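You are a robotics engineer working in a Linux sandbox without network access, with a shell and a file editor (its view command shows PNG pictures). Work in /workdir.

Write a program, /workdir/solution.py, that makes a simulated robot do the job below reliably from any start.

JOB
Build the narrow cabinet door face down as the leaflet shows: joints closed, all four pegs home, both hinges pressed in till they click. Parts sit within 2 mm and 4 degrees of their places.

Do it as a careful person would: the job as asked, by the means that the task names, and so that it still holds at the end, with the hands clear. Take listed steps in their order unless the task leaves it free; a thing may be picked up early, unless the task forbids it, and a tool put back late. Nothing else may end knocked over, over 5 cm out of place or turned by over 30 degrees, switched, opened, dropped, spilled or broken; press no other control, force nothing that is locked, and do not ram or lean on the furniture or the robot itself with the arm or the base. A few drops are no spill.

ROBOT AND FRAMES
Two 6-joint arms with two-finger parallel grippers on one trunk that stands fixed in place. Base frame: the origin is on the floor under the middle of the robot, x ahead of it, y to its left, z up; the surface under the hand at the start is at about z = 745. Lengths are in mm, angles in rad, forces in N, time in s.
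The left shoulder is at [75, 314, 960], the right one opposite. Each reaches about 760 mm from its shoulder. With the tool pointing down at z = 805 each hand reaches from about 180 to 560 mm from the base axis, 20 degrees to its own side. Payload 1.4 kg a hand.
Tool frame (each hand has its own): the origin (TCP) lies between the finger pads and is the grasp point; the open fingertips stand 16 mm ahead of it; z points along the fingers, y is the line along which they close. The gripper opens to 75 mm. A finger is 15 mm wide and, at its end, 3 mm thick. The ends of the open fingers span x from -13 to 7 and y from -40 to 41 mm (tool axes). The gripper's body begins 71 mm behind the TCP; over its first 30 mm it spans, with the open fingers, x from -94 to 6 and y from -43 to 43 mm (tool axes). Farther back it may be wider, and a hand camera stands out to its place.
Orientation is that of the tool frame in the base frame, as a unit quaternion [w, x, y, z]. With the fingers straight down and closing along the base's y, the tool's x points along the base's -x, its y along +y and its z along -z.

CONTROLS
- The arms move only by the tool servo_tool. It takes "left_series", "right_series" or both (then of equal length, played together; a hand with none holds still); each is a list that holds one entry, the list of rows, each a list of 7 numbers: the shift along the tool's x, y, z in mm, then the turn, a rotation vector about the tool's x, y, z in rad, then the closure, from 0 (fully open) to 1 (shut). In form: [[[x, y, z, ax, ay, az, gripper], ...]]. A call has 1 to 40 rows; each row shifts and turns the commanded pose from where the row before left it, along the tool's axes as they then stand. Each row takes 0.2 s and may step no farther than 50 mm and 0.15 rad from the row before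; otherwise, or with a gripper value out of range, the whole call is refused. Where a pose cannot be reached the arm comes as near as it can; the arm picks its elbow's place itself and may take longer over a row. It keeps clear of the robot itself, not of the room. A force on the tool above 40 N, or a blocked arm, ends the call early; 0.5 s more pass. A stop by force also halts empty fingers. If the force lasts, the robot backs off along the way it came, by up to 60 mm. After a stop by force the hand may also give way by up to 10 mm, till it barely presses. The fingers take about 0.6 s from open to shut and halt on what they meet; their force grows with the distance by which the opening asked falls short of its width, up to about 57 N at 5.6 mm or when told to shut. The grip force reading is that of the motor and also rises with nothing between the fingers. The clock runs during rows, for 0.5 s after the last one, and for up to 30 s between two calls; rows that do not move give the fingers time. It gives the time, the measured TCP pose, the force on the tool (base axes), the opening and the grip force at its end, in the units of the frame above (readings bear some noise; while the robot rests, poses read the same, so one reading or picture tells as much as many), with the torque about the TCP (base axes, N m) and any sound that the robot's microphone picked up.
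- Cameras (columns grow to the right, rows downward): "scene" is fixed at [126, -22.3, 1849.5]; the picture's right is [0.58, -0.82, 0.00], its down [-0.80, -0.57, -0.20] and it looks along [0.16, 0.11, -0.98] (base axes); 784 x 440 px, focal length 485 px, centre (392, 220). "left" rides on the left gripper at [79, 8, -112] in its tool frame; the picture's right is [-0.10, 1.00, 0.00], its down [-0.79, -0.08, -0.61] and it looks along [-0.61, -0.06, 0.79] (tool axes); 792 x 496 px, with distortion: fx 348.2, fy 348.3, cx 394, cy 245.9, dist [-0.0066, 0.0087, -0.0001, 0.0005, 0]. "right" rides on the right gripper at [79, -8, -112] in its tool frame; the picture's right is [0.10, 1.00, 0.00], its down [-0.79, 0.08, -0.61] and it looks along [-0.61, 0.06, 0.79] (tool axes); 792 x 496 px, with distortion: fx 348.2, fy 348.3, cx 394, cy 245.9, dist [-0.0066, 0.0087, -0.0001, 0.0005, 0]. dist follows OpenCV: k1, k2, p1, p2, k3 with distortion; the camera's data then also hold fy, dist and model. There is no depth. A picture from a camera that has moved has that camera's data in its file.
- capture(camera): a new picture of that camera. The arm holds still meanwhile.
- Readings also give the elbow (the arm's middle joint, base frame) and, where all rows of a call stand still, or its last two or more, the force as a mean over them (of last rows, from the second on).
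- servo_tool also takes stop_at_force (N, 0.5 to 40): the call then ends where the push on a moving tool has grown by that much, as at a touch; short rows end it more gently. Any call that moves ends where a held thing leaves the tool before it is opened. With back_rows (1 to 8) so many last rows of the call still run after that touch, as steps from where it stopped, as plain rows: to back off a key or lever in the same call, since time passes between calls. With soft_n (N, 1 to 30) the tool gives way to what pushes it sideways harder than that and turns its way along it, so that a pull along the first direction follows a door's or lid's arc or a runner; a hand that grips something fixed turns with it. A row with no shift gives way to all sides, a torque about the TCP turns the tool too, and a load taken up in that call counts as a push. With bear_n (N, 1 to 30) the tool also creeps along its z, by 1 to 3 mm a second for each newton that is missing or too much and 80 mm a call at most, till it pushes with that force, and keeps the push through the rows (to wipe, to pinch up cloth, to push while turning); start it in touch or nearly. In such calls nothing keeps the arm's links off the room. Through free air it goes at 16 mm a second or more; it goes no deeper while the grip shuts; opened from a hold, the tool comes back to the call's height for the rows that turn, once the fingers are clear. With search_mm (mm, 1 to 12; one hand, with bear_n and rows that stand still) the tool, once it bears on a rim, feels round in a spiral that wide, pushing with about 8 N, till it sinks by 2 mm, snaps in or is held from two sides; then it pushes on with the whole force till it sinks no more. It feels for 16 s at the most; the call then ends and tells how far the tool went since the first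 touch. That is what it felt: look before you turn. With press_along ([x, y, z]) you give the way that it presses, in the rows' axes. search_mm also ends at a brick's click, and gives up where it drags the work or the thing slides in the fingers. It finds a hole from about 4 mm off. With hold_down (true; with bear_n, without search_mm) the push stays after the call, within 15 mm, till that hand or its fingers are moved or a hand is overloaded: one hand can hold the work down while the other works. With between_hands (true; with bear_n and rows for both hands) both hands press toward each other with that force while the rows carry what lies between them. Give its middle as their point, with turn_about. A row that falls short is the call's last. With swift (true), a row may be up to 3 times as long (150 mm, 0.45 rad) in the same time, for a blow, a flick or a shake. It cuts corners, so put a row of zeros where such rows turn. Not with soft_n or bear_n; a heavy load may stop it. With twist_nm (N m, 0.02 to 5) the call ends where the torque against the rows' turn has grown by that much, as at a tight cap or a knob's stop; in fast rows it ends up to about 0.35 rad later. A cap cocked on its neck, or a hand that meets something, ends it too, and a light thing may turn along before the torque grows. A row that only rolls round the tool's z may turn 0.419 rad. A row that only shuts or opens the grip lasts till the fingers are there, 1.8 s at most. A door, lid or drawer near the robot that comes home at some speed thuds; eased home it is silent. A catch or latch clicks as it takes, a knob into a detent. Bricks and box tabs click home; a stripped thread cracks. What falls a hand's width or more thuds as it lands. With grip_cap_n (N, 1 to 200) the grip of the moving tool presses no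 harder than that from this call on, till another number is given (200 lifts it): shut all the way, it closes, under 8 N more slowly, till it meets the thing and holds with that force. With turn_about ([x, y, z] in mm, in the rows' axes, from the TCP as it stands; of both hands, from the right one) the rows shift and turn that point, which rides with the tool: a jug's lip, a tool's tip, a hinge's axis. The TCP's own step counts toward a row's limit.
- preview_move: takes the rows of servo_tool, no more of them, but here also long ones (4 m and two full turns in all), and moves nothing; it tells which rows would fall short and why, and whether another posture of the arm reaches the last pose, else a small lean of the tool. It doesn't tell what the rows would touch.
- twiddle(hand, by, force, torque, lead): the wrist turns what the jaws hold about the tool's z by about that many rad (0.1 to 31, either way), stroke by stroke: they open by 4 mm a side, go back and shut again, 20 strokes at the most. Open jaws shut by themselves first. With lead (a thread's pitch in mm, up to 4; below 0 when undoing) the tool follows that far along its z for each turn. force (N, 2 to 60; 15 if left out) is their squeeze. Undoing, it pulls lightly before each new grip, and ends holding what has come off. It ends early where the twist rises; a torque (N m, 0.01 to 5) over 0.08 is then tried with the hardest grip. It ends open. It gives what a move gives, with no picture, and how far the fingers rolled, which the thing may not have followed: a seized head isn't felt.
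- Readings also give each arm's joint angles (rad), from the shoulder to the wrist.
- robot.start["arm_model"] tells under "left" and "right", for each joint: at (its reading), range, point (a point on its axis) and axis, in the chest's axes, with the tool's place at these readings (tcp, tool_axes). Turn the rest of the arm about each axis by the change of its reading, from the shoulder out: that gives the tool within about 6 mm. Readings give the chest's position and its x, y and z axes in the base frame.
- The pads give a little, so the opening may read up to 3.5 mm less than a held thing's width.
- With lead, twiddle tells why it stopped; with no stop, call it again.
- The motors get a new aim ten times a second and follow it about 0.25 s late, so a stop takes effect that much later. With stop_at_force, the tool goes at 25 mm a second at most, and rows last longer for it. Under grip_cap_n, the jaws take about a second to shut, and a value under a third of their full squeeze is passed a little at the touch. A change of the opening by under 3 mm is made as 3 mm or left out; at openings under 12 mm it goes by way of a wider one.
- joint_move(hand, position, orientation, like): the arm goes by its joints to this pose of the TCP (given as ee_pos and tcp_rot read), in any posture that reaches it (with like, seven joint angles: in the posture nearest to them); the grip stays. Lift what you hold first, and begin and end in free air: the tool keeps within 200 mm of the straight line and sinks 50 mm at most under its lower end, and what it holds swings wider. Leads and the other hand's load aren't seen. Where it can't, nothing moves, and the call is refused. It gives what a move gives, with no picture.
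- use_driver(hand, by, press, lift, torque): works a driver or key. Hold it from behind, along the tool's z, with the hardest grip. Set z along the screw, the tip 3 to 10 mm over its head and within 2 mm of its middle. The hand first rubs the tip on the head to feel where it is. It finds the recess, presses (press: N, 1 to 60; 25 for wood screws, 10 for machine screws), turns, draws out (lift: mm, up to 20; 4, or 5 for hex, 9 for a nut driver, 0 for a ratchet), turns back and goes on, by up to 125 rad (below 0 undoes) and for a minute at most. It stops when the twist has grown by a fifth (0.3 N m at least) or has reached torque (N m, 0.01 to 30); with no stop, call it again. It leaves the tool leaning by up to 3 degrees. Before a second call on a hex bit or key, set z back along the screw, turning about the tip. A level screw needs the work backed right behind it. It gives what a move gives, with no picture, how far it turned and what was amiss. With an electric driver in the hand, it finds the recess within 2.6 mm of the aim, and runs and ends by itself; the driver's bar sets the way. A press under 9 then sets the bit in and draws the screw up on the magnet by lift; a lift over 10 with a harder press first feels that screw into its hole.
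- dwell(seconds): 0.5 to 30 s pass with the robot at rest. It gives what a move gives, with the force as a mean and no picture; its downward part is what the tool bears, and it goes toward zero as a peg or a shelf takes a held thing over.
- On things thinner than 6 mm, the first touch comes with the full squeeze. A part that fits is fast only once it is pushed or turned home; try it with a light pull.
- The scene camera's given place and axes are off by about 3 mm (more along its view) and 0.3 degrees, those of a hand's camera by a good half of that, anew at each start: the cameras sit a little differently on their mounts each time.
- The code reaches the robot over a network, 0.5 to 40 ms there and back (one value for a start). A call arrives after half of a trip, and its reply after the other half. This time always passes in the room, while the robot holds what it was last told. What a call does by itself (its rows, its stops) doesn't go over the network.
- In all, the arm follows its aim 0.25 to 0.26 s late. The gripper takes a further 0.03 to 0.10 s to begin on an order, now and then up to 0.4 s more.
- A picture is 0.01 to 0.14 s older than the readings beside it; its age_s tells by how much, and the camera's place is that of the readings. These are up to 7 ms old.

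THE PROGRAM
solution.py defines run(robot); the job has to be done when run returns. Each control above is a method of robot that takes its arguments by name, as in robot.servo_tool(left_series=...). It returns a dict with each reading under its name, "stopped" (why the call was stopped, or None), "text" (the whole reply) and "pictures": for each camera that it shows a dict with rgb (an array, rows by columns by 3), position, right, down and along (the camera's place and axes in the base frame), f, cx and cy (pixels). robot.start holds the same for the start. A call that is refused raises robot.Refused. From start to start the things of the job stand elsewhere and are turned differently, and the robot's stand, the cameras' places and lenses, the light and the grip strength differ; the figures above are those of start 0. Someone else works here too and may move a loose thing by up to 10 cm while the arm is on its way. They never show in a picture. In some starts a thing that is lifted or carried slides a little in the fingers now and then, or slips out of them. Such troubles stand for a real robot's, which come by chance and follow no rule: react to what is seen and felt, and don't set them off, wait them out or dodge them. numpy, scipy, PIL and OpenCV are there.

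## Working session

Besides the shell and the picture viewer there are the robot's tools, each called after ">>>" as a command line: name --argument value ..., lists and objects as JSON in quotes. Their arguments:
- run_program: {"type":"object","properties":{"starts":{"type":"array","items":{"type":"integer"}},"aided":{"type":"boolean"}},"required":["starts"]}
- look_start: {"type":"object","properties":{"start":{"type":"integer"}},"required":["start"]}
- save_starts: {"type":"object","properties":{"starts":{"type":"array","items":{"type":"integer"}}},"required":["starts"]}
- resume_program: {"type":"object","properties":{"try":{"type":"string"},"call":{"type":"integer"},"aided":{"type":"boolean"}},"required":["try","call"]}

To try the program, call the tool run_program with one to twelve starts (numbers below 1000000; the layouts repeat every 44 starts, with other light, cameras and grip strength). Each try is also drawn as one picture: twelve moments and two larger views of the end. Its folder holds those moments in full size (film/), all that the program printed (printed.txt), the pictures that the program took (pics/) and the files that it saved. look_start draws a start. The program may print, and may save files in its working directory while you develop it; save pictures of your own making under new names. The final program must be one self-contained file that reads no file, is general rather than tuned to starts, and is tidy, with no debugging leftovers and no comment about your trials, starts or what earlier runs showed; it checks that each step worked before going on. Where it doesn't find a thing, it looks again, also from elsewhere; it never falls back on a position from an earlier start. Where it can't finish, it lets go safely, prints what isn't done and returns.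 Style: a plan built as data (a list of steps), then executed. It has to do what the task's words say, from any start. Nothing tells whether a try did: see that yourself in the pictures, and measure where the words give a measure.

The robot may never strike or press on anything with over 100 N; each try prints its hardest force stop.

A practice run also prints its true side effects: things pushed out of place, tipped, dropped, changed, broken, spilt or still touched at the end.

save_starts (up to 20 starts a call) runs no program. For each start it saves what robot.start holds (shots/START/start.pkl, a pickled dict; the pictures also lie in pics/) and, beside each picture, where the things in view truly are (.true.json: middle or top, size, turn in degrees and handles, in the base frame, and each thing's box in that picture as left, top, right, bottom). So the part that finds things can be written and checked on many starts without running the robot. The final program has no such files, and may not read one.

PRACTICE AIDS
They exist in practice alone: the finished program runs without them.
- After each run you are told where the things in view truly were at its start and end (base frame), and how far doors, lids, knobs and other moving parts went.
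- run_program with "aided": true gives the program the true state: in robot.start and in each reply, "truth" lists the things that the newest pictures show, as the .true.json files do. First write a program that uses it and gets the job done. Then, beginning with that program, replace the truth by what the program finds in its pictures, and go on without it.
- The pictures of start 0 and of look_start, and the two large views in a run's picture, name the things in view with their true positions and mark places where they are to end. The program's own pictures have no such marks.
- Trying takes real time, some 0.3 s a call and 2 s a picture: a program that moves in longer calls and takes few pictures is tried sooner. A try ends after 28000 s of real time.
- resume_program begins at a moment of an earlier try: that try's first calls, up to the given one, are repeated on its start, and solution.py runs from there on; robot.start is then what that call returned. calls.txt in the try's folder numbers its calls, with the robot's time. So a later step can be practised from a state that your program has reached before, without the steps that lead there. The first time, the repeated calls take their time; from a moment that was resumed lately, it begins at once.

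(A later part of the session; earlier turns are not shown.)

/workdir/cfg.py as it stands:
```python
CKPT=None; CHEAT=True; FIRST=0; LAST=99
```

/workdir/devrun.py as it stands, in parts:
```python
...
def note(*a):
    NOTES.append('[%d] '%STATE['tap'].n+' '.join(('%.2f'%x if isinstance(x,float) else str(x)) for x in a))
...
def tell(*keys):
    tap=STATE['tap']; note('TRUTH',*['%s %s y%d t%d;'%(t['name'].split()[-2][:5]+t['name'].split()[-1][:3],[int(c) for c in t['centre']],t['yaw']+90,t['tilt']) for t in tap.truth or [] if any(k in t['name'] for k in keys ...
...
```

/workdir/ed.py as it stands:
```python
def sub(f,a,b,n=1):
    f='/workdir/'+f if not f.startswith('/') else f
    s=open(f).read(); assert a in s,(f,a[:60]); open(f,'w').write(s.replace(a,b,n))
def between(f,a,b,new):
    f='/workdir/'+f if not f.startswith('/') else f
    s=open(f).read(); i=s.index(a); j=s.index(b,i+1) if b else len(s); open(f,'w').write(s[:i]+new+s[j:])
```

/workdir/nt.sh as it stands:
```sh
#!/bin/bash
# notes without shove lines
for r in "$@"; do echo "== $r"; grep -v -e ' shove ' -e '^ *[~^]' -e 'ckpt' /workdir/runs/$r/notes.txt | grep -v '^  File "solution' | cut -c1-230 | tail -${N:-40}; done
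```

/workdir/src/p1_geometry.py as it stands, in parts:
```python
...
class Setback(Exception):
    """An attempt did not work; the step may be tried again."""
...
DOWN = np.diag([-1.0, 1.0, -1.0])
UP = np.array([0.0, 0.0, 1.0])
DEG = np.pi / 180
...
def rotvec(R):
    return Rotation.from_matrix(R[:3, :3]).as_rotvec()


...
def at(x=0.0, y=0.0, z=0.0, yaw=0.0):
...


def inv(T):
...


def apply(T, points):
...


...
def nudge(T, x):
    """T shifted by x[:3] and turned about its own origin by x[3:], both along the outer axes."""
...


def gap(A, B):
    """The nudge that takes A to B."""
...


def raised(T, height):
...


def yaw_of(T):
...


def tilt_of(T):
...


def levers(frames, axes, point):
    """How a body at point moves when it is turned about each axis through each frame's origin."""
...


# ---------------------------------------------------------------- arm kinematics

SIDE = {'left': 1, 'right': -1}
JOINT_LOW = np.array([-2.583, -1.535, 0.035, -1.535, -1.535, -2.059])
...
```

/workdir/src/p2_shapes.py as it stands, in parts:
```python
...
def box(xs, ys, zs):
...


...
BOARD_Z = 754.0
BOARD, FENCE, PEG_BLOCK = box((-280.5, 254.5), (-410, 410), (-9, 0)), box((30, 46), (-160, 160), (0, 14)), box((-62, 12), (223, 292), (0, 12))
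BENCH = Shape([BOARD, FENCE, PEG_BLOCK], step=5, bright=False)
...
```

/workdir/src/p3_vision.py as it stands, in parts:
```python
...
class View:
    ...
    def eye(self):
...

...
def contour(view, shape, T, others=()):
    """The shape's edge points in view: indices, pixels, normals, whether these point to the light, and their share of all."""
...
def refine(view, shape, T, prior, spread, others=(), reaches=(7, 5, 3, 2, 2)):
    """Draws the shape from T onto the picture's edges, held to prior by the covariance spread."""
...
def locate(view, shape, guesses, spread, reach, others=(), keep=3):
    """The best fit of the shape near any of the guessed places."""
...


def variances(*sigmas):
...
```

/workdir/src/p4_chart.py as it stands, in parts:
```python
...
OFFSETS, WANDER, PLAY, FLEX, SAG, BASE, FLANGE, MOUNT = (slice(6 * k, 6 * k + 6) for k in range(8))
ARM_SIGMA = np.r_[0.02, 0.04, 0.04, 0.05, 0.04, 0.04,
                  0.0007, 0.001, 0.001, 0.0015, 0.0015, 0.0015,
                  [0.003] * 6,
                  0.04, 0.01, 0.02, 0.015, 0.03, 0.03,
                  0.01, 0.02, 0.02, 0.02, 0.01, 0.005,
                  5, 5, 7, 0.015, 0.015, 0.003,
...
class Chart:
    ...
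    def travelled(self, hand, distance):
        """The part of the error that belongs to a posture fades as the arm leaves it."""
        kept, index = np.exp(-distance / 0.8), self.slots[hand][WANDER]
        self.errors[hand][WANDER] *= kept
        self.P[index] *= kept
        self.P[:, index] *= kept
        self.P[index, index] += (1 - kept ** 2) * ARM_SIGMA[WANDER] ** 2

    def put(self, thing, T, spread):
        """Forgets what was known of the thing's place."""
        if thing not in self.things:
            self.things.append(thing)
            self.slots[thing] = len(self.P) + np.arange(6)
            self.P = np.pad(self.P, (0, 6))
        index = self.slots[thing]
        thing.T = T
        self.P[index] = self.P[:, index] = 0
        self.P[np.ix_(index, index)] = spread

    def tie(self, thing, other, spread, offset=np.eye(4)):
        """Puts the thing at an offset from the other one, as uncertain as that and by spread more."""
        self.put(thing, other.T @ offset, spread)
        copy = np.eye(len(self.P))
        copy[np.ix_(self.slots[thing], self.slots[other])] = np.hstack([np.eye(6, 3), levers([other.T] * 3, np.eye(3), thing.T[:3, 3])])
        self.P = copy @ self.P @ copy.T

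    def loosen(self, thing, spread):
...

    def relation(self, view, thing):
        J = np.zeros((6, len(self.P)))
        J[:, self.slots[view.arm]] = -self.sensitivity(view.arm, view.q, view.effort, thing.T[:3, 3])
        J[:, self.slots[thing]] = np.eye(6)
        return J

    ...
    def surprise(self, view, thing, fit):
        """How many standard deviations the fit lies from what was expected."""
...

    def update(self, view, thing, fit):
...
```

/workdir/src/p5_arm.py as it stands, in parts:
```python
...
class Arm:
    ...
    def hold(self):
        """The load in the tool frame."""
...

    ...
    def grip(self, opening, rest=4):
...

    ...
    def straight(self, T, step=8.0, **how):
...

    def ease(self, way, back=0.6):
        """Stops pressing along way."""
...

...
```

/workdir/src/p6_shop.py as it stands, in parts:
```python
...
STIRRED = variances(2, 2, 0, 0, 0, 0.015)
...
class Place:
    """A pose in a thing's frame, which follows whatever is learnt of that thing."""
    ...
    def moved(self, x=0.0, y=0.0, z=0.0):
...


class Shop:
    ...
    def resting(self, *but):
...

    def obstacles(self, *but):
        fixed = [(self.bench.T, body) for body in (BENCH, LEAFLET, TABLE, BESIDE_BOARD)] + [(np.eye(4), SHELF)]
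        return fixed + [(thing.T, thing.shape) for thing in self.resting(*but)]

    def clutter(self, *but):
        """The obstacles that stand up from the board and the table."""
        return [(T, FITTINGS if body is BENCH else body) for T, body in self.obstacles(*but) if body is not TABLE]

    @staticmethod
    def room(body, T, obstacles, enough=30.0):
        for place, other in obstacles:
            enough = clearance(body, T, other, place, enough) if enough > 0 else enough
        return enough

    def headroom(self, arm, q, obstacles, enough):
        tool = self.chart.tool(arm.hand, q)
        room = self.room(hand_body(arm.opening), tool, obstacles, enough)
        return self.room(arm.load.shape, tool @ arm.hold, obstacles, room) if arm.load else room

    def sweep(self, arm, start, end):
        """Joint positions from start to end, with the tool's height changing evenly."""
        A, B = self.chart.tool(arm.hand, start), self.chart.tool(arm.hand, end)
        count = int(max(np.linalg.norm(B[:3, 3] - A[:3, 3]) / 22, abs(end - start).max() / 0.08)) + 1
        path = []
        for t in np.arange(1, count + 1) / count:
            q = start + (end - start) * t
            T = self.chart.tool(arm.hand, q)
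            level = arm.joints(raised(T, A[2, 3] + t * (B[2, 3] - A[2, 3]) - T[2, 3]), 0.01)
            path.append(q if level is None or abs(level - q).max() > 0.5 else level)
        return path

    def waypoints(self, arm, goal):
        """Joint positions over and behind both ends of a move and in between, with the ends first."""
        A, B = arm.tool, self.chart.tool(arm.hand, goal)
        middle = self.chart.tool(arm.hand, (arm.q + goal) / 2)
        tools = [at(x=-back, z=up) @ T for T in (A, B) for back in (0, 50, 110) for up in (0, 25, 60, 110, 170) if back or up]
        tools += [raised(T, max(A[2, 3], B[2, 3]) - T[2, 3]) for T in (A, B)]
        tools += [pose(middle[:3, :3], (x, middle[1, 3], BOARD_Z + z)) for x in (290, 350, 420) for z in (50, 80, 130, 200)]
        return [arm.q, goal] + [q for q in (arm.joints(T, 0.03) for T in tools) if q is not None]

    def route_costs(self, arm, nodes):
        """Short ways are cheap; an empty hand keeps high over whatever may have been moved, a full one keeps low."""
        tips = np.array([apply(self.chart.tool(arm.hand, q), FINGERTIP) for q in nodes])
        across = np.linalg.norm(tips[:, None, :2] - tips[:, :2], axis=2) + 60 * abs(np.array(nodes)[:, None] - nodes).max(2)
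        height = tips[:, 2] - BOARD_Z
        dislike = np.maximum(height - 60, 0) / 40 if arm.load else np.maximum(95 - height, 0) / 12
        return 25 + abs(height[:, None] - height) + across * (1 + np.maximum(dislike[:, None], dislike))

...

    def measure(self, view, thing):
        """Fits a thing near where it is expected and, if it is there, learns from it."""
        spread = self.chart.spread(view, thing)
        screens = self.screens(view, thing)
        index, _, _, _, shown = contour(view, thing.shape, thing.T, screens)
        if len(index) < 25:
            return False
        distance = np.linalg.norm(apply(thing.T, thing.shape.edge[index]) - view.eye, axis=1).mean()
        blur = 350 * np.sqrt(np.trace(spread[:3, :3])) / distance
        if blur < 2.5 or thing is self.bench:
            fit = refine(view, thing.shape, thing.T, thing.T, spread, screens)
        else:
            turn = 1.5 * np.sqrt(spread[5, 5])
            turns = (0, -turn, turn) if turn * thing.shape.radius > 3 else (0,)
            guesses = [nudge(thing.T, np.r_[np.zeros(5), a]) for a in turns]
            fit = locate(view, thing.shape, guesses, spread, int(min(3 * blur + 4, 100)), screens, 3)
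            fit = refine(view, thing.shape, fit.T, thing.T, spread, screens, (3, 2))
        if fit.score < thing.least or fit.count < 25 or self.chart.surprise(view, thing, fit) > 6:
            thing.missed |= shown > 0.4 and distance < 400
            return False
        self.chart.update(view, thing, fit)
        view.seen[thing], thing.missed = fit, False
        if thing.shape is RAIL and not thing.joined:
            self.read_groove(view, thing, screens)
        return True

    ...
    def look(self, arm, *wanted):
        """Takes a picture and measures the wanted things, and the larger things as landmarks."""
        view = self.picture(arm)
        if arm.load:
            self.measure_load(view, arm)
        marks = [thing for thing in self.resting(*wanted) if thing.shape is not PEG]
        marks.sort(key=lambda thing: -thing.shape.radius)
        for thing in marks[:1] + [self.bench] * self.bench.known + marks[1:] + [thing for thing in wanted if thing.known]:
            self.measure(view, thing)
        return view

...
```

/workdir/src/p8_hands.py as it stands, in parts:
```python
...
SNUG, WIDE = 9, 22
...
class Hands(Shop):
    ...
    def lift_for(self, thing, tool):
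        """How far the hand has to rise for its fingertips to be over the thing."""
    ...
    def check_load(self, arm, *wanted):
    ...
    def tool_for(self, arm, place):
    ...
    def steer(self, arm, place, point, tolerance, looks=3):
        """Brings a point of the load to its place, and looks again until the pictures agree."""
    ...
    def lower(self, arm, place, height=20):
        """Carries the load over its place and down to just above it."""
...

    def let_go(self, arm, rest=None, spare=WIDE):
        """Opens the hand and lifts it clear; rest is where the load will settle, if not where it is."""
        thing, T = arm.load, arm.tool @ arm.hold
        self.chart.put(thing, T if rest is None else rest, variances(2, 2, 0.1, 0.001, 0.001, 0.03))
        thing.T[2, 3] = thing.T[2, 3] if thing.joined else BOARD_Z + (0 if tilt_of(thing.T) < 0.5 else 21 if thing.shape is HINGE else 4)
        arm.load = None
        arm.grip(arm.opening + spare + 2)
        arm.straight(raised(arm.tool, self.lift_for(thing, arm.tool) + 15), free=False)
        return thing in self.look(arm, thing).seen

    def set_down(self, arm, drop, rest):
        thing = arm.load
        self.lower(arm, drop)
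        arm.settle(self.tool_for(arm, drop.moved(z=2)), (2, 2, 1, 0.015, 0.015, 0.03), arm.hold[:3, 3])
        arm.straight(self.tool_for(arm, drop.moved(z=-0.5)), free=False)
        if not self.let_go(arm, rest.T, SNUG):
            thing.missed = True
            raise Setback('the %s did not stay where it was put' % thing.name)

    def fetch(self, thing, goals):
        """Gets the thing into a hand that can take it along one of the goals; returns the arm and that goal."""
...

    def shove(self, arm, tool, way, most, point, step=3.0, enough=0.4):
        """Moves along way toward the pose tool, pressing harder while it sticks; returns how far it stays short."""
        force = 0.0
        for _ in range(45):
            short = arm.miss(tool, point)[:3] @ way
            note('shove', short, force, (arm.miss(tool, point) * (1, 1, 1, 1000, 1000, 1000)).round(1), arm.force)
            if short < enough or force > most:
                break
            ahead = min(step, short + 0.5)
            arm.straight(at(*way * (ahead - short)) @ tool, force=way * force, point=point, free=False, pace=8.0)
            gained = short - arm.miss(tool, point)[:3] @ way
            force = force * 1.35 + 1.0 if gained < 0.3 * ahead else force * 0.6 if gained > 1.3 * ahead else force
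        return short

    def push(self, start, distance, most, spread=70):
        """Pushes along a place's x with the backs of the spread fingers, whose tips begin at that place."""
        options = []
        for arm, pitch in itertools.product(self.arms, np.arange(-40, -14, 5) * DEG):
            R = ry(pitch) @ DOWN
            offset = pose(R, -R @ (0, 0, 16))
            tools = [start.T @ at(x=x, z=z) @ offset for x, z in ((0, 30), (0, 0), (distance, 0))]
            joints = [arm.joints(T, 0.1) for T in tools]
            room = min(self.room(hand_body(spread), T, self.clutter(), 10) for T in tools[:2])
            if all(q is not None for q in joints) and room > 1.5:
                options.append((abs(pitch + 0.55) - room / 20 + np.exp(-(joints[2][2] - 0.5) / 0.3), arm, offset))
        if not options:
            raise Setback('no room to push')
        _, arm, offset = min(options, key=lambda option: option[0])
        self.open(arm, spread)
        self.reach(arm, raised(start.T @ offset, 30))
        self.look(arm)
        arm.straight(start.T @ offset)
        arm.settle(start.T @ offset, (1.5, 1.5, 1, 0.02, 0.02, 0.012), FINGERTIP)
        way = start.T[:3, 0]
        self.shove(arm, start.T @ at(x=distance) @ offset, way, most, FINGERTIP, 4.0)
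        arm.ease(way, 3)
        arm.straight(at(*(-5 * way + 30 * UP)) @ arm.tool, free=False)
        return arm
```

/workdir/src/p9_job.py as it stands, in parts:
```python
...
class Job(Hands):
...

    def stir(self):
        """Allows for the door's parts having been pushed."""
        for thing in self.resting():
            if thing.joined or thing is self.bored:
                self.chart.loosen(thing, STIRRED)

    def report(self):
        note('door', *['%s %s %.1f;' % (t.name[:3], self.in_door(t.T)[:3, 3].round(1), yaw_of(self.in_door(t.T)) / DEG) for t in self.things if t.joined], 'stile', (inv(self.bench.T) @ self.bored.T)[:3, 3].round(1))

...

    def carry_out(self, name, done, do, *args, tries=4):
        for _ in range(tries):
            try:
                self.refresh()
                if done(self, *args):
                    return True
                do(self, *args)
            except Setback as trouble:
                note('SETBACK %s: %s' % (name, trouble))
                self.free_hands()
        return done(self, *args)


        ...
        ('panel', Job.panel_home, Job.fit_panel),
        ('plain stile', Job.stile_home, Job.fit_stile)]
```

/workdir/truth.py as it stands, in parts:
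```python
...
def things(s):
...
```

View /workdir/start0/pics/000_scene.png

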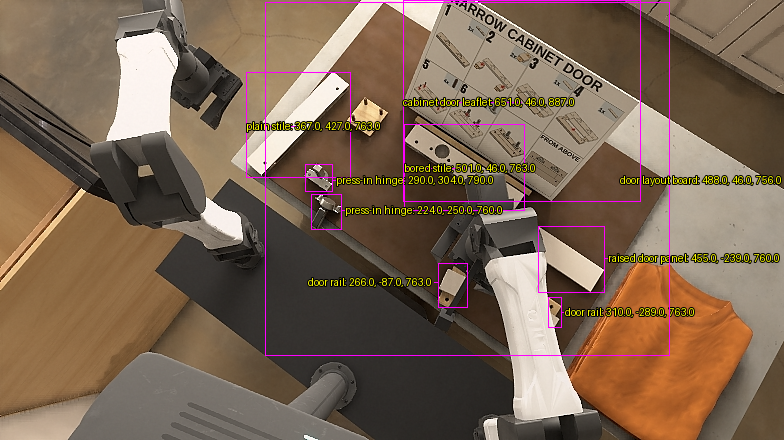

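```bash
cd /workdir; cat > /tmp/e1.py <<'EOF'
from ed import *
sub('src/p2_shapes.py','box((30, 46), (-160, 160), (0, 14))','box((31.6, 46), (-160, 160), (0, 14))')
sub('src/p4_chart.py','''        kept, index = np.exp(-distance / 0.8), self.slots[hand][WANDER]''','''        kept, index = np.exp(-distance / 0.8 - min(0.12, 20 * distance)), self.slots[hand][WANDER]''')
sub('src/p4_chart.py','''    def put(self, thing, T, spread):''','''    def doubt(self, hand):
        index = self.slots[hand][WANDER]
        self.P[index, index] += (2 * ARM_SIGMA[WANDER]) ** 2

    def put(self, thing, T, spread):''')
between('src/p6_shop.py','    def measure(self, view, thing):','        self.chart.update(view, thing, fit)\n        view.seen[thing], thing.missed','''    @staticmethod
    def match(view, thing, spread, screens, distance):
        """The thing's best fit within the spread around where it is expected."""
        blur = 350 * np.sqrt(np.trace(spread[:3, :3])) / distance
        if blur < 2.5 or thing.shape is BENCH:
            return refine(view, thing.shape, thing.T, thing.T, spread, screens)
        turn = 1.5 * np.sqrt(spread[5, 5])
        guesses = [nudge(thing.T, np.r_[np.zeros(5), a]) for a in ((0, -turn, turn) if turn * thing.shape.radius > 3 else (0,))]
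        fit = locate(view, thing.shape, guesses, spread, int(min(3 * blur + 4, 100)), screens, 3)
        return refine(view, thing.shape, fit.T, thing.T, spread, screens, (3, 2))

    def measure(self, view, thing, wanted=True):
        """Fits a thing near where it is expected and, if it is there, learns from it."""
        spread = self.chart.spread(view, thing)
        screens = self.screens(view, thing)
        index, _, _, _, shown = contour(view, thing.shape, thing.T, screens)
        if len(index) < 25 or not wanted and len(index) < 60 and shown < 0.5:
            return False
        distance = np.linalg.norm(apply(thing.T, thing.shape.edge[index]) - view.eye, axis=1).mean()
        fit = self.match(view, thing, spread, screens, distance)
        if fit.score < thing.least + 0.1 and thing is not self.bench and (wanted or shown > 0.4):
            wider = self.match(view, thing, spread + NUDGED, screens, distance)
            if wider.score > max(thing.least + 0.1, fit.score + 0.15):
                fit = wider
                self.chart.loosen(thing, NUDGED)
        if fit.score >= thing.least + 0.1 and self.chart.surprise(view, thing, fit) > 5:
            self.chart.doubt(view.arm)
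            self.chart.loosen(thing, STIRRED * (thing is not self.bench))
        if fit.score < thing.least or fit.count < 25 or self.chart.surprise(view, thing, fit) > 7:
            thing.missed |= shown > 0.4 and distance < 400
            return False
''')
sub('src/p6_shop.py','''CREEP = ''','''NUDGED = variances(5, 5, 0, 0, 0, 0.04)
CREEP = ''')
sub('src/p6_shop.py','''            self.measure(view, thing)
        return view''','''            self.measure(view, thing, thing in wanted)
        return view''')
EOF
python3 /tmp/e1.py 2>&1 || PYTHONPATH=/workdir python3 /tmp/e1.py; python3 -c "
import sys; sys.path.insert(0,'src'); import p9_job"
```

```text
(no output)
```

>>> run_program --starts '[0,25]' --aided true

```text
start 0: the program ran to its end; ended at 434 s after 274 calls; force stops 0; side effects: none; picture: runs/017_start0/film.png
truly, at the start (base frame, mm): bored stile middle [501.0, 46.0, 763.0], turned -90.0 degrees; plain stile middle [367.0, 427.0, 763.0], turned -6.0 degrees; door rail middle [266.0, -87.0, 763.0], turned -81.0 degrees; door rail middle [310.0, -289.0, 763.0], turned 90.0 degrees; raised door panel middle [455.0, -239.0, 760.0], turned -90.0 degrees; walnut peg middle [451.0, 326.0, 772.0], turned -90.0 degrees; walnut peg middle [451.0, 281.0, 772.0], turned -90.0 degrees; walnut peg middle [501.0, 326.0, 772.0], turned -90.0 degrees; walnut peg middle [501.0, 281.0, 772.0], turned -90.0 degrees; press-in hinge middle [290.0, 304.0, 790.0], turned -90.0 degrees; press-in hinge middle [224.0, 250.0, 760.0], turned -89.0 degrees; door layout board middle [488.0, 46.0, 756.0], turned -90.0 degrees; cabinet door leaflet middle [651.0, 46.0, 887.0], turned -90.0 degrees
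truly, at the end (base frame, mm): bored stile middle [506.0, 46.0, 763.0], turned -90.0 degrees; plain stile middle [406.0, 46.0, 763.0], turned 90.0 degrees; door rail middle [456.0, 170.0, 763.0], turned -90.0 degrees; door rail middle [456.0, -78.0, 763.0], turned 90.0 degrees; raised door panel middle [457.0, 47.0, 760.0], turned -90.0 degrees; walnut peg middle [451.0, 281.0, 772.0], turned -90.0 degrees; walnut peg middle [501.0, 326.0, 772.0], turned -90.0 degrees; walnut peg middle [501.0, 281.0, 772.0], turned -90.0 degrees; door layout board middle [488.0, 46.0, 756.0], turned -90.0 degrees; cabinet door leaflet middle [651.0, 46.0, 887.0], turned -90.0 degrees; folded orange t-shirt middle [404.0, -531.0, 774.0], turned -89.0 degrees; folded orange t-shirt middle [412.0, -528.0, 754.0], turned -91.0 degrees

start 25: the program ran to its end; ended at 219 s after 119 calls; force stops 0; side effects: none; picture: runs/017_start25/film.png
truly, at the start (base frame, mm): bored stile middle [601.0, 96.0, 763.0], turned -90.0 degrees; plain stile middle [496.0, 461.0, 763.0], turned 0.0 degrees; door rail middle [382.0, -84.0, 763.0], turned -170.0 degrees; door rail middle [368.0, -236.0, 763.0], turned -171.0 degrees; raised door panel middle [555.0, -189.0, 760.0], turned -90.0 degrees; walnut peg middle [551.0, 376.0, 772.0], turned -90.0 degrees; walnut peg middle [551.0, 331.0, 772.0], turned -90.0 degrees; walnut peg middle [601.0, 376.0, 772.0], turned -90.0 degrees; press-in hinge middle [391.0, 394.0, 766.0], turned -179.0 degrees; press-in hinge middle [491.0, 389.0, 766.0], turned 20.0 degrees; door layout board middle [588.0, 96.0, 756.0], turned -90.0 degrees
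truly, at the end (base frame, mm): bored stile middle [606.0, 96.0, 763.0], turned -90.0 degrees; plain stile middle [496.0, 461.0, 763.0], turned 0.0 degrees; door rail middle [556.0, 219.0, 763.0], turned -90.0 degrees; door rail middle [368.0, -236.0, 763.0], turned -171.0 degrees; raised door panel middle [556.0, -189.0, 760.0], turned -90.0 degrees; walnut peg middle [551.0, 376.0, 772.0], turned -90.0 degrees; walnut peg middle [551.0, 331.0, 772.0], turned -90.0 degrees; walnut peg middle [601.0, 376.0, 772.0], turned -90.0 degrees; walnut peg middle [601.0, 331.0, 772.0], turned -90.0 degrees; press-in hinge middle [391.0, 394.0, 766.0], turned -179.0 degrees; press-in hinge middle [491.0, 389.0, 766.0], turned 20.0 degrees; door layout board middle [588.0, 96.0, 756.0], turned -90.0 degrees; cabinet door leaflet middle [751.0, 96.0, 887.0], turned -90.0 degrees; folded orange t-shirt middle [504.0, -481.0, 774.0], turned -89.0 degrees; folded orange t-shirt middle [512.0, -478.0, 754.0], turned -91.0 degrees
```

```bash
cd /workdir; N=60 ./nt.sh 017_start0 017_start25
```

```text
== 017_start0
[32] STEP left rail
[81] depth [ 0.53 -0.15 -0.06 -0.    0.   -0.  ]
[84] door rai [-49.7 123.8  -0. ] -0.1; stile [6.  0.4 0. ]
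[84] TRUTH boredsti [506, 46, 763] y0 t0; doorrai [456, 170, 763] y0 t0; doorrai [310, -289, 763] y180 t0;
[84] STEP right rail
[126] depth [ 0.1  -0.43  0.14  0.    0.01  0.  ]
[129] door rai [-50.4 124.4  -0. ] 0.0; rai [ -50.3 -124.2    0.1] -179.9; stile [ 6.3 -0.3  0. ]
[129] TRUTH boredsti [506, 46, 763] y0 t0; doorrai [456, 170, 763] y0 t0; doorrai [456, -78, 763] y180 t0;
[129] STEP panel
[163] door pan [-72.9   0.5  -0.1] 0.0; rai [-50. 124.  -0.] 0.5; rai [ -51.  -124.6    0.1] -179.9; stile [6.5 0.3 0. ]
[188] door pan [-47.7   0.4  -0. ] -0.1; rai [-50.  123.7  -0. ] 0.2; rai [ -51.2 -122.2    0.1] 179.6; stile [ 5.7 -1.1  0. ]
[188] TRUTH boredsti [506, 46, 763] y0 t0; doorrai [456, 170, 763] y0 t0; doorrai [456, -78, 763] y180 t0; doorpan [458, 47, 760] y0 t0;
[188] STEP plain stile
[218] tips [array([-102.18,  123.18,    0.11]), array([-103.32, -122.13,    0.62])]
[239] depth [-120.2    -0.55    0.82] 179.78
[239] door pla [-120.1   -0.4    1. ] 179.8; pan [-48.3  -0.4   0. ] 0.1; rai [-51.  122.9   0. ] 0.5; rai [ -51.4 -123.     0.1] 179.8; stile [6.2 0.1 0. ]
[250] depth [-115.94    1.16    1.23] 179.58
[250] door pla [-116.2    0.9    0.8] 179.6; pan [-48.1  -0.2   0. ] 0.1; rai [-50.9 123.1   0. ] 0.5; rai [ -51.1 -122.8    0.1] 179.8; stile [ 6.1 -0.1  0. ]
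[253] door pla [-116.    -1.6    1.2] 179.5; pan [-48.4  -0.3   0. ] 0.1; rai [-48.5 124.   -0. ] 0.3; rai [ -51.4 -123.     0.1] 179.9; stile [6.4 0.  0. ]
[274] door pla [-99.9  -0.2   0. ] -180.0; pan [-47.8   0.8  -0. ] 0.2; rai [-48.6 125.2  -0. ] 0.4; rai [ -50.7 -122.2    0.1] 180.0; stile [ 5.9 -0.9  0. ]
[274] TRUTH boredsti [506, 46, 763] y0 t0; plainsti [406, 46, 763] y180 t0; doorrai [456, 170, 763] y0 t0; doorrai [456, -78, 763] y180 t0; doorpan [457, 47, 760] y0 t0;
== 017_start25
[32] STEP left rail
[72] depth [-21.07  -1.88   0.18  -0.     0.    -0.  ]
[92] depth [-2.77 -0.68  3.97  0.    0.07  0.  ]
[95] door rai [-52.2 123.5   4. ] 0.1; stile [ 5.8 -0.4  0. ]
[95] TRUTH boredsti [606, 96, 763] y0 t0; doorrai [556, 219, 763] y0 t0; doorrai [368, -236, 763] y-81 t0;
[95] find rail
[97] find rail
[105] SETBACK left rail: the rail is not where it was
[107] find rail
[111] SETBACK left rail: the rail is not where it was
[113] find rail
[117] SETBACK left rail: the rail is not where it was
[119] FAILED left rail
```

View /workdir/runs/017_start0/film.png

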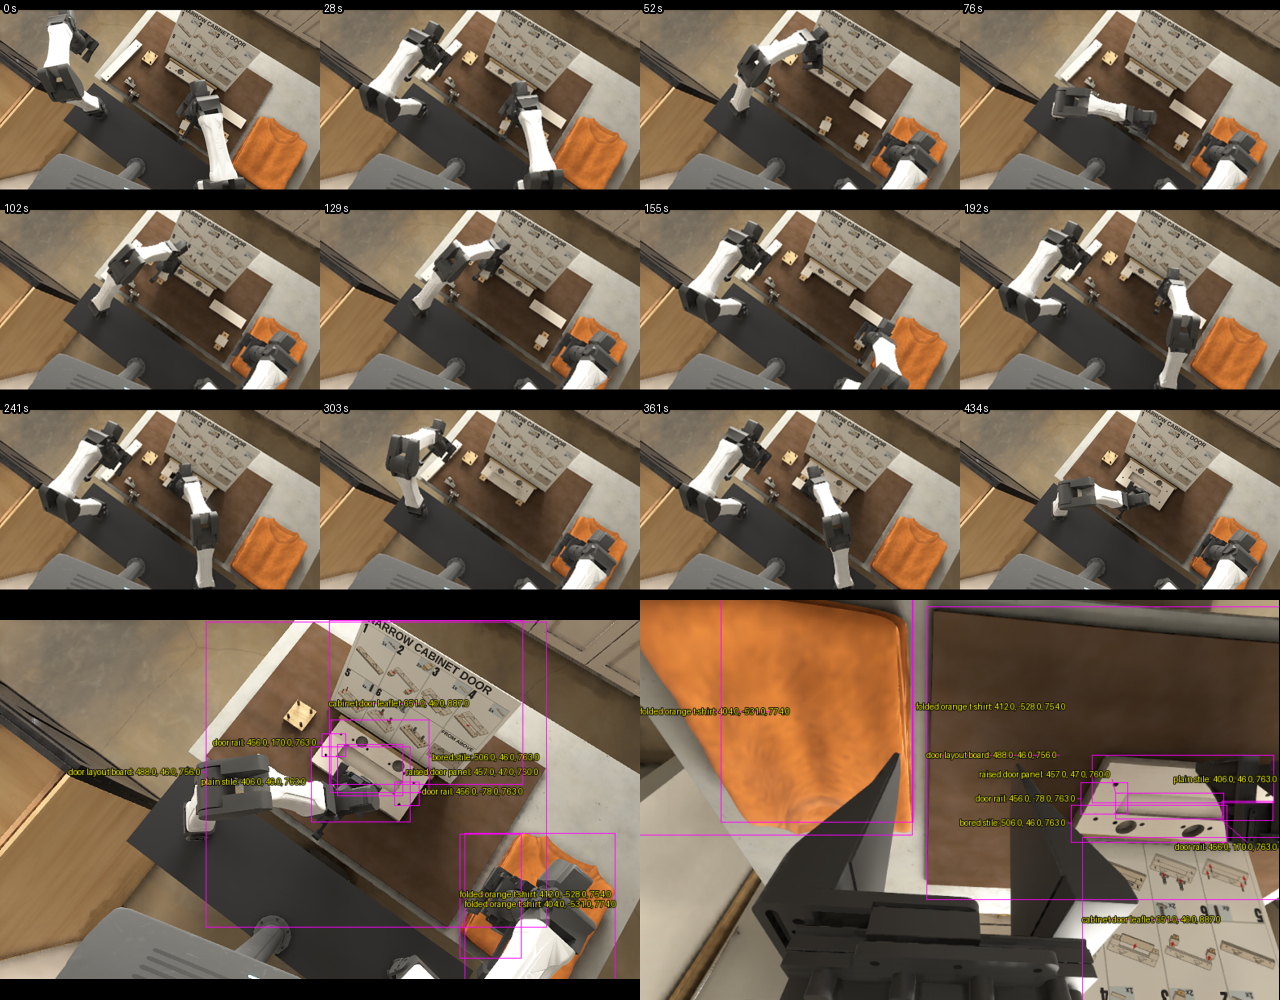

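```bash
cd /workdir; python3 show.py 017_start25 -l 33 120; grep shove runs/017_start25/notes.txt | cut -c1-150; rm -f v/a.png; python3 show.py 017_start25 59 72 92 95 97 105 -c 2 -s 0.9
```

```text
34 l bor:0.85 pan:0.86 rai:0.87 rai:0.68 ben:0.77
36 l pan:0.81 rai:0.71 rai:0.64
38 l pan:0.81 rai:0.70 rai:0.57
42 l pan:0.82 rai:0.60 rai:0.58
44 l pan:0.76 *rai:0.57
46 l bor:0.89 pla:0.78 *rai:0.56 ben:0.69
54 l bor:0.87 *rai:0.69 ben:0.82
57 l bor:0.89 *rai:0.70 ben:0.92
72 l bor:0.89 *rai:0.68 ben:0.95
92 l bor:0.62 *rai:0.54 ben:0.92
95 l bor:0.90 ben:0.60
97 l bor:0.93 pla:0.87 rai:0.61 hin:0.65 hin:0.45 ben:0.83
101 r pla:0.63 pan:0.88 rai:0.72 ben:0.69
105 l bor:0.90 ben:0.65
109 l bor:0.92 pla:0.87 rai:0.60 hin:0.64 hin:0.46 ben:0.83
111 l bor:0.93 ben:0.64
115 l bor:0.91 pla:0.87 rai:0.60 hin:0.64 hin:0.45 ben:0.84
117 l bor:0.87 ben:0.65
[58] shove 5.54 0.00 [ 2.1  5.5  0.9  0.3 -6.1  7.9] [ 2.53 -0.18  0.21]
[59] shove 5.37 1.00 [ 1.1  5.4  0.1 -0.6 -3.1  6.1] [2.46 0.08 0.37]
[60] shove -1.02 0.60 [ -0.   -1.   -0.1 -12.1  -0.4  -7.7] [ 2.02 -0.08  0.09]
[60] shove 31.99 0.00 [ 32.   -1.4  -0.2 -12.1  -0.4  -7.7] [ 2.02 -0.08  0.09]
[61] shove 29.75 0.00 [29.7  2.2  0.1  0.9 -0.5  2.6] [ 2.43 -0.05 -0.27]
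[62] shove 27.70 0.00 [27.7  2.7 -0.4  0.6  1.5  4.7] [ 2.86 -0.42  0.37]
[63] shove 27.00 1.00 [27.   2.9 -0.2 -0.1 -2.5  4.8] [ 2.78 -0.16 -0.02]
[64] shove 25.62 1.00 [25.6  3.3 -0.3 -0.8 -2.8  8.1] [ 2.64 -0.34  0.81]
[65] shove 24.43 1.00 [24.4  2.8  0.3  0.7 -3.1  8.7] [ 3.27 -0.46  0.59]
[66] shove 24.54 2.35 [24.5  2.9  0.4  0.8 -3.3  8.5] [3.32 0.04 0.1 ]
[67] shove 24.22 4.17 [24.2  3.2  0.1  0.5 -8.   8.9] [ 5.09  0.43 -0.  ]
[68] shove 22.93 4.17 [22.9  3.1 -0.1  1.9 -4.1  8.3] [7.02 0.54 0.05]
[69] shove 23.36 6.63 [23.4  3.   0.4  1.3 -7.4  8.4] [ 9.22 -0.19 -1.06]
[70] shove 23.37 9.95 [23.4  3.4  0.7  2.2 -9.6  8.1] [11.02 -0.17 -0.59]
[73] shove 2.08 0.00 [-1.1  2.1 -0.6 -0.2  0.6 -0.3] [-2.64  0.05  0.58]
[74] shove 3.60 1.00 [-1.   3.6 -0.6  0.1  2.5  7.1] [-2.4   0.86  0.76]
[75] shove 0.48 1.00 [ 0.2  0.5 -0.6  1.5  4.7 -3.2] [-2.66  1.07  0.87]
[76] shove 0.45 2.35 [ 1.6  0.4  0.6 -1.2 -2.4  1.2] [ 2.78 -0.04  0.05]
[76] shove 33.55 0.00 [33.6 -0.5  0.6 -1.2 -2.4  1.2] [ 2.78 -0.04  0.05]
[77] shove 32.19 0.00 [32.2 -0.1  0.1 -0.7 -7.1  6.2] [ 2.4 -0.1 -0.1]
[78] shove 29.50 0.00 [29.5  0.4 -0.7  2.1 -2.8  1.2] [ 3.04  0.14 -0.51]
[79] shove 29.14 1.00 [29.1  0.4  0.6  1.3 -7.2  1.1] [ 2.96 -0.25  0.32]
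[80] shove 25.11 0.60 [25.1  0.4  0.1 -0.5  4.7 -0. ] [ 3.34 -0.76  0.35]
[81] shove 22.29 0.60 [22.3  1.3 -0.8  0.2  4.6  3.6] [ 3.23 -0.76  0.03]
[82] shove 20.13 0.60 [20.1  2.3 -0.4  0.8  4.1  8.6] [ 3.32 -0.26 -0.1 ]
[83] shove 15.02 0.36 [15.   1.1 -2.7 -0.1 14.   0.6] [ 2.9  -0.32  0.38]
[84] shove 14.38 1.49 [14.4  2.1 -2.6  0.2 -2.8  4.3] [ 4.74 -0.9  -1.32]
[85] shove 14.37 3.01 [14.4  2.2 -2.8  2.  -7.5  4.2] [ 7.47 -0.78 -2.42]
[86] shove 14.38 5.06 [14.4  2.  -2.7  0.6 -7.3  4. ] [ 9.1   0.28 -2.56]
[87] shove 14.30 7.83 [14.3  2.3 -2.8  1.3 -7.1  4.5] [ 8.72 -0.03 -1.63]
[88] shove 6.33 4.70 [ 6.3  2.9 -5.1  0.  23.9  6.1] [11.13  0.54 -0.73]
[89] shove 6.30 7.34 [ 6.3  2.1 -4.9 -1.9 -4.7  4.7] [ 9.95 -0.25 -2.66]
[90] shove 6.16 10.91 [ 6.2  2.6 -4.9 -1.7 -8.8  5.5] [14.06 -0.52 -2.37]
```

View /workdir/v/a.png

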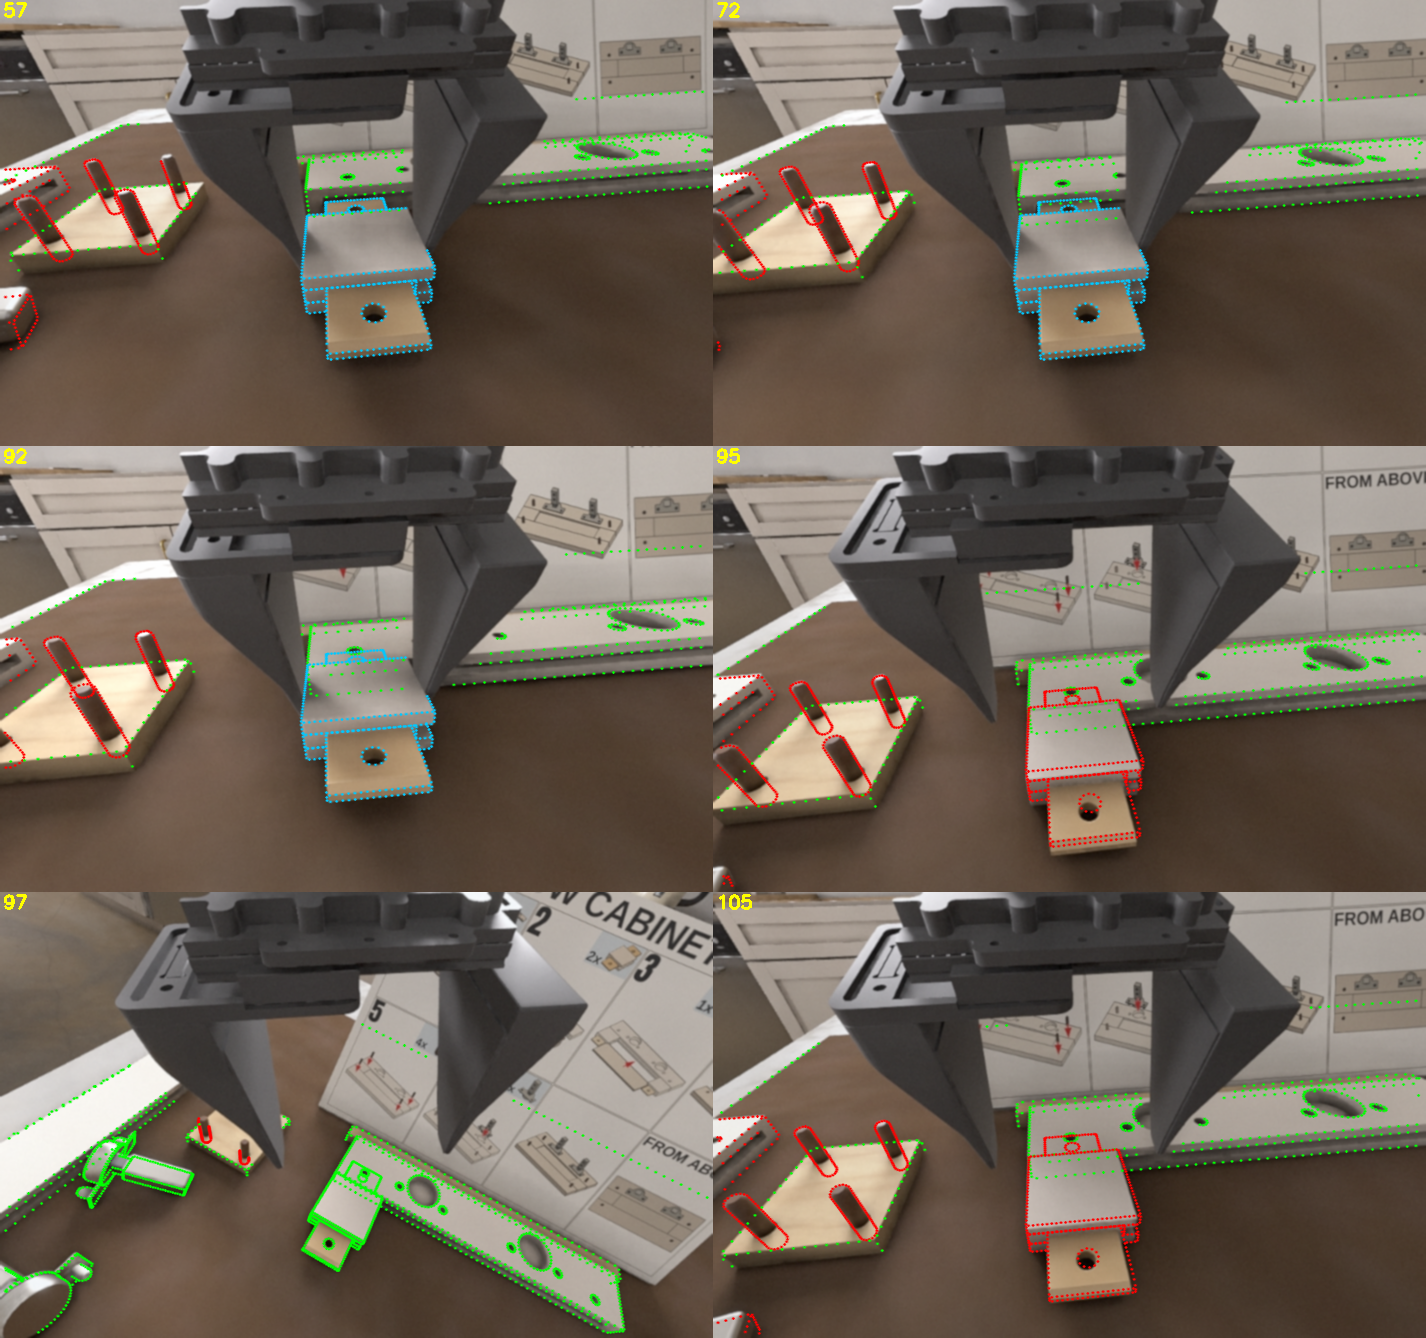

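```bash
cd /workdir; cat > /tmp/e1.py <<'EOF'
from ed import *
between('src/p8_hands.py','    def let_go(self','    def set_down','''    def let_go(self, arm, rest=None, spare=WIDE):
        """Opens the hand and lifts it clear; rest is where the load will settle, if not where it is."""
        thing, T = arm.load, arm.tool @ arm.hold
        if rest is None and thing.shape.bright:
            rest = at(*T[:2, 3], BOARD_Z, yaw_of(T))
        if rest is None:
            self.chart.put(thing, T, variances(1, 1, 2, 0.02, 0.02, 0.02))
        else:
            self.chart.put(thing, rest, variances(2, 2, 0.1, 0.001, 0.001, 0.03))
        arm.load = None
        arm.grip(arm.opening + spare + 2)
        arm.straight(raised(arm.tool, self.lift_for(thing, arm.tool) + 15), free=False)
        return thing in self.look(arm, thing).seen

''')
between('src/p8_hands.py','    def shove(self','    def push(','''    def shove(self, arm, tool, way, most, point, step=3.0, enough=0.4):
        """Moves along way toward the pose tool, pressing harder while it sticks; returns how far it stays short."""
        force, aside = 0.0, np.zeros(3)
        for _ in range(60):
            miss = arm.miss(tool, point)[:3]
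            short = miss @ way
            across = miss - short * way
            note('shove', short, force, (arm.miss(tool, point) * (1, 1, 1, 1000, 1000, 1000)).round(1), aside, arm.force)
            if short < enough or force > most:
                break
            astray = np.linalg.norm(across) > 1.3 and np.linalg.norm(aside) < 1.5
            aside = aside + 0.15 * across if astray else aside * (0.5 if across @ aside < np.linalg.norm(aside) else 1)
            ahead = 0 if astray else min(step, short + 0.5)
            arm.straight(at(*way * (ahead - short)) @ tool, force=way * force + aside, point=point, free=False, pace=8.0)
            gained = short - arm.miss(tool, point)[:3] @ way
            if not astray:
                force = force * 1.35 + 1.0 if gained < 0.3 * ahead else force * 0.6 if gained > 1.3 * ahead else force
        return short

''')
sub('src/p4_chart.py','''    def relation(self''','''    def jolt(self, things, spread):
        """Allows for the things having moved as one, about the first of them."""
        G = np.zeros((len(self.P), 6))
        for thing in things:
            G[self.slots[thing]] = carried(things[0].T, thing.T)
        self.P += G @ spread @ G.T

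    def relation(self''')
sub('src/p4_chart.py','np.hstack([np.eye(6, 3), levers([other.T] * 3, np.eye(3), thing.T[:3, 3])])','carried(other.T, thing.T)')
sub('src/p1_geometry.py','''

# ---------------------------------------------------------------- arm kinematics''','''

def carried(A, B):
    """The nudge that B gets from a nudge of A, if it rides on A."""
    return np.hstack([np.eye(6, 3), levers([A] * 3, np.eye(3), B[:3, 3])])


# ---------------------------------------------------------------- arm kinematics''')
between('src/p9_job.py','    def stir(self):','    def report','''    def stir(self):
        """Allows for the door having been pushed, and its parts against each other."""
        parts = [self.bored] + [thing for thing in self.resting() if thing.joined]
        self.chart.jolt(parts, STIRRED)
        for thing in parts:
            self.chart.loosen(thing, STIRRED / 9)

''')
sub('src/p9_job.py','''    def carry_out(''','''    def peg_seat(self, stile, side):
        stile = self.plain if stile == 'plain' else self.bored
        return Place(stile, at(-12, 124 * side * (1 if stile is self.bored else -1)))

    def nearest(self, things, seat):
        """The one of several like things that is in the seat, or else the nearest loose one."""
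        def distance(thing):
            away = np.linalg.norm((thing.T - seat.T)[:2, 3])
            return away + 1000 * (thing.joined and away > 8)
        return min(things, key=distance)

    def peg_home(self, *hole):
        seat = self.peg_seat(*hole)
        T = inv(seat.T) @ self.nearest(self.pegs, seat).T
        return np.linalg.norm(T[:2, 3]) < 2 and T[2, 3] < 1.5 and tilt_of(T) < 0.06

    def fit_peg(self, *hole):
        seat = self.peg_seat(*hole)
        peg = self.nearest(self.pegs, seat)
        goals = [[Place(seat.base, seat.offset @ at(z=z, yaw=yaw * DEG)) for z in (22, 0)] for yaw in range(0, 360, 15)]
        arm, (_, seat) = self.fetch(peg, goals)
        self.insert(arm, seat, 19, 0.05)

    def hinge_seat(self, side):
        return Place(self.bored, at(3.5, 62 * side, 7))

    def hinge_home(self, side):
        seat = self.hinge_seat(side)
        return (abs(self.off(self.nearest(self.hinges, seat), seat)) < (2, 2, 1.2, 0.06, 0.06, 0.06)).all()

    def fit_hinge(self, side):
        seat = self.hinge_seat(side)
        arm, _ = self.fetch(self.nearest(self.hinges, seat), [[seat.moved(z=16), seat]])
        self.insert(arm, seat, 12, 0.012)

    def insert(self, arm, seat, depth, twist):
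        thing = arm.load
        note('hold', arm.hand, arm.hold[:3, 3], rotvec(arm.tool @ DOWN) / DEG)
        self.lower(arm, seat.moved(z=depth))
        for attempt in range(4):
            ok = self.steer(arm, seat.moved(z=depth + 2), (0, 0, 0), (0.5, 0.5, 1.0, 0.02, 0.02, twist))
            note('over', ok, gap(seat.T, arm.tool @ arm.hold), arm.hold[:3, 3], np.sqrt(np.diag(thing.slack))[:3])
            self.shove(arm, self.tool_for(arm, seat.moved(z=depth - 7)), -UP, 4, arm.hold[:3, 3], 2.5)
            arm.ease(-UP)
            self.check_load(arm)
            off = gap(seat.T, arm.tool @ arm.hold)
            note('touch', off, arm.hold[:3, 3])
            if off[2] < depth - 2.5:
                break
            arm.straight(raised(arm.tool, 3))
        else:
            raise Setback('the %s does not find its hole' % thing.name)
        thing.joined = True
        self.shove(arm, self.tool_for(arm, seat.moved(z=-3)), -UP, 30, arm.hold[:3, 3], 2.5)
        note('heard', arm.heard)
        arm.ease(-UP)
        self.stir()
        self.check_load(arm)
        note('pressed', gap(seat.T, arm.tool @ arm.hold), arm.hold[:3, 3])
        self.let_go(arm, spare=SNUG)
        note('left', gap(seat.T, thing.T))
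        tell(thing.name, 'stile')

    def carry_out(''')
sub('src/p9_job.py','''Job.fit_stile)]''','''Job.fit_stile),
        ('far left peg', Job.peg_home, Job.fit_peg, 'bored', 1),
        ('far right peg', Job.peg_home, Job.fit_peg, 'bored', -1),
        ('near right peg', Job.peg_home, Job.fit_peg, 'plain', -1),
        ('near left peg', Job.peg_home, Job.fit_peg, 'plain', 1),
        ('left hinge', Job.hinge_home, Job.fit_hinge, 1),
        ('right hinge', Job.hinge_home, Job.fit_hinge, -1)]''')
EOF
PYTHONPATH=/workdir python3 /tmp/e1.py; grep ckpt runs/017_start0/notes.txt; echo "CKPT='/workdir/runs/017_start0/s4.ckpt'; CHEAT=True; FIRST=4; LAST=5" > cfg.py; tail -3 runs/017_start0/calls.txt
```

```text
[32] ckpt s0 call 32
[84] ckpt s1 call 84
[129] ckpt s2 call 129
[188] ckpt s3 call 188
[274] ckpt s4 call 274
272 432.3 s servo_tool
273 434.0 s servo_tool
274 434.1 s capture
```

>>> resume_program --try "017_start0" --call 274 --aided true

```text
start 0: the program ran to its end; ended at 457 s after 13 calls; force stops 0; side effects: dr peg3 is still touched; picture: runs/018_start0/film.png
truly, at the start (base frame, mm): bored stile middle [501.0, 46.0, 763.0], turned -90.0 degrees; plain stile middle [367.0, 427.0, 763.0], turned -6.0 degrees; door rail middle [266.0, -87.0, 763.0], turned -81.0 degrees; door rail middle [310.0, -289.0, 763.0], turned 90.0 degrees; raised door panel middle [455.0, -239.0, 760.0], turned -90.0 degrees; walnut peg middle [451.0, 326.0, 772.0], turned -90.0 degrees; walnut peg middle [451.0, 281.0, 772.0], turned -90.0 degrees; walnut peg middle [501.0, 326.0, 772.0], turned -90.0 degrees; walnut peg middle [501.0, 281.0, 772.0], turned -90.0 degrees; press-in hinge middle [290.0, 304.0, 790.0], turned -90.0 degrees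; press-in hinge middle [224.0, 250.0, 760.0], turned -89.0 degrees; door layout board middle [488.0, 46.0, 756.0], turned -90.0 degrees; cabinet door leaflet middle [651.0, 46.0, 887.0], turned -90.0 degrees
truly, at the end (base frame, mm): bored stile middle [506.0, 46.0, 763.0], turned -90.0 degrees; plain stile middle [406.0, 46.0, 763.0], turned 90.0 degrees; door rail middle [456.0, 170.0, 763.0], turned -90.0 degrees; door rail middle [456.0, -78.0, 763.0], turned 90.0 degrees; raised door panel middle [457.0, 47.0, 760.0], turned -90.0 degrees; walnut peg middle [451.0, 326.0, 772.0], turned -90.0 degrees; walnut peg middle [451.0, 281.0, 772.0], turned -90.0 degrees; walnut peg middle [501.0, 326.0, 772.0], turned -90.0 degrees; walnut peg middle [497.0, 281.0, 795.0], turned -90.0 degrees; press-in hinge middle [290.0, 304.0, 790.0], turned -90.0 degrees; press-in hinge middle [224.0, 250.0, 760.0], turned -89.0 degrees; door layout board middle [488.0, 46.0, 756.0], turned -90.0 degrees; cabinet door leaflet middle [651.0, 46.0, 887.0], turned -90.0 degrees; folded orange t-shirt middle [404.0, -531.0, 774.0], turned -89.0 degrees; folded orange t-shirt middle [412.0, -528.0, 754.0], turned -91.0 degrees
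```

```bash
cd /workdir; ./nt.sh 018_start0; python3 show.py 018_start0 -l 0 999; rm -f v/a.png; python3 show.py 018_start0 277 279 283 285 -c 2 -s 2 -k 220,150,600,400
```

```text
== 018_start0
[274] STEP far left peg
[287] Traceback (most recent call last):
    if not J.carry_out(*step): note('FAILED',step[0]); break
  File "/workdir/src/p9_job.py", line 263, in carry_out
    do(self, *args)
  File "/workdir/src/p9_job.py", line 215, in fit_peg
    self.insert(arm, seat, 19, 0.05)
  File "/workdir/src/p9_job.py", line 231, in insert
    note('hold', arm.hand, arm.hold[:3, 3], rotvec(arm.tool @ DOWN) / DEG)
ValueError: matmul: Input operand 1 has a mismatch in its core dimension 0, with gufunc signature (n?,k),(k,m?)->(n?,m?) (size 3 is different from 4)

278 l hin:0.42 hin:0.61 peg:0.53 ben:0.83
280 l peg:0.51 ben:0.84
285 l ben:0.65
287 l *peg:0.52 ben:0.77
```

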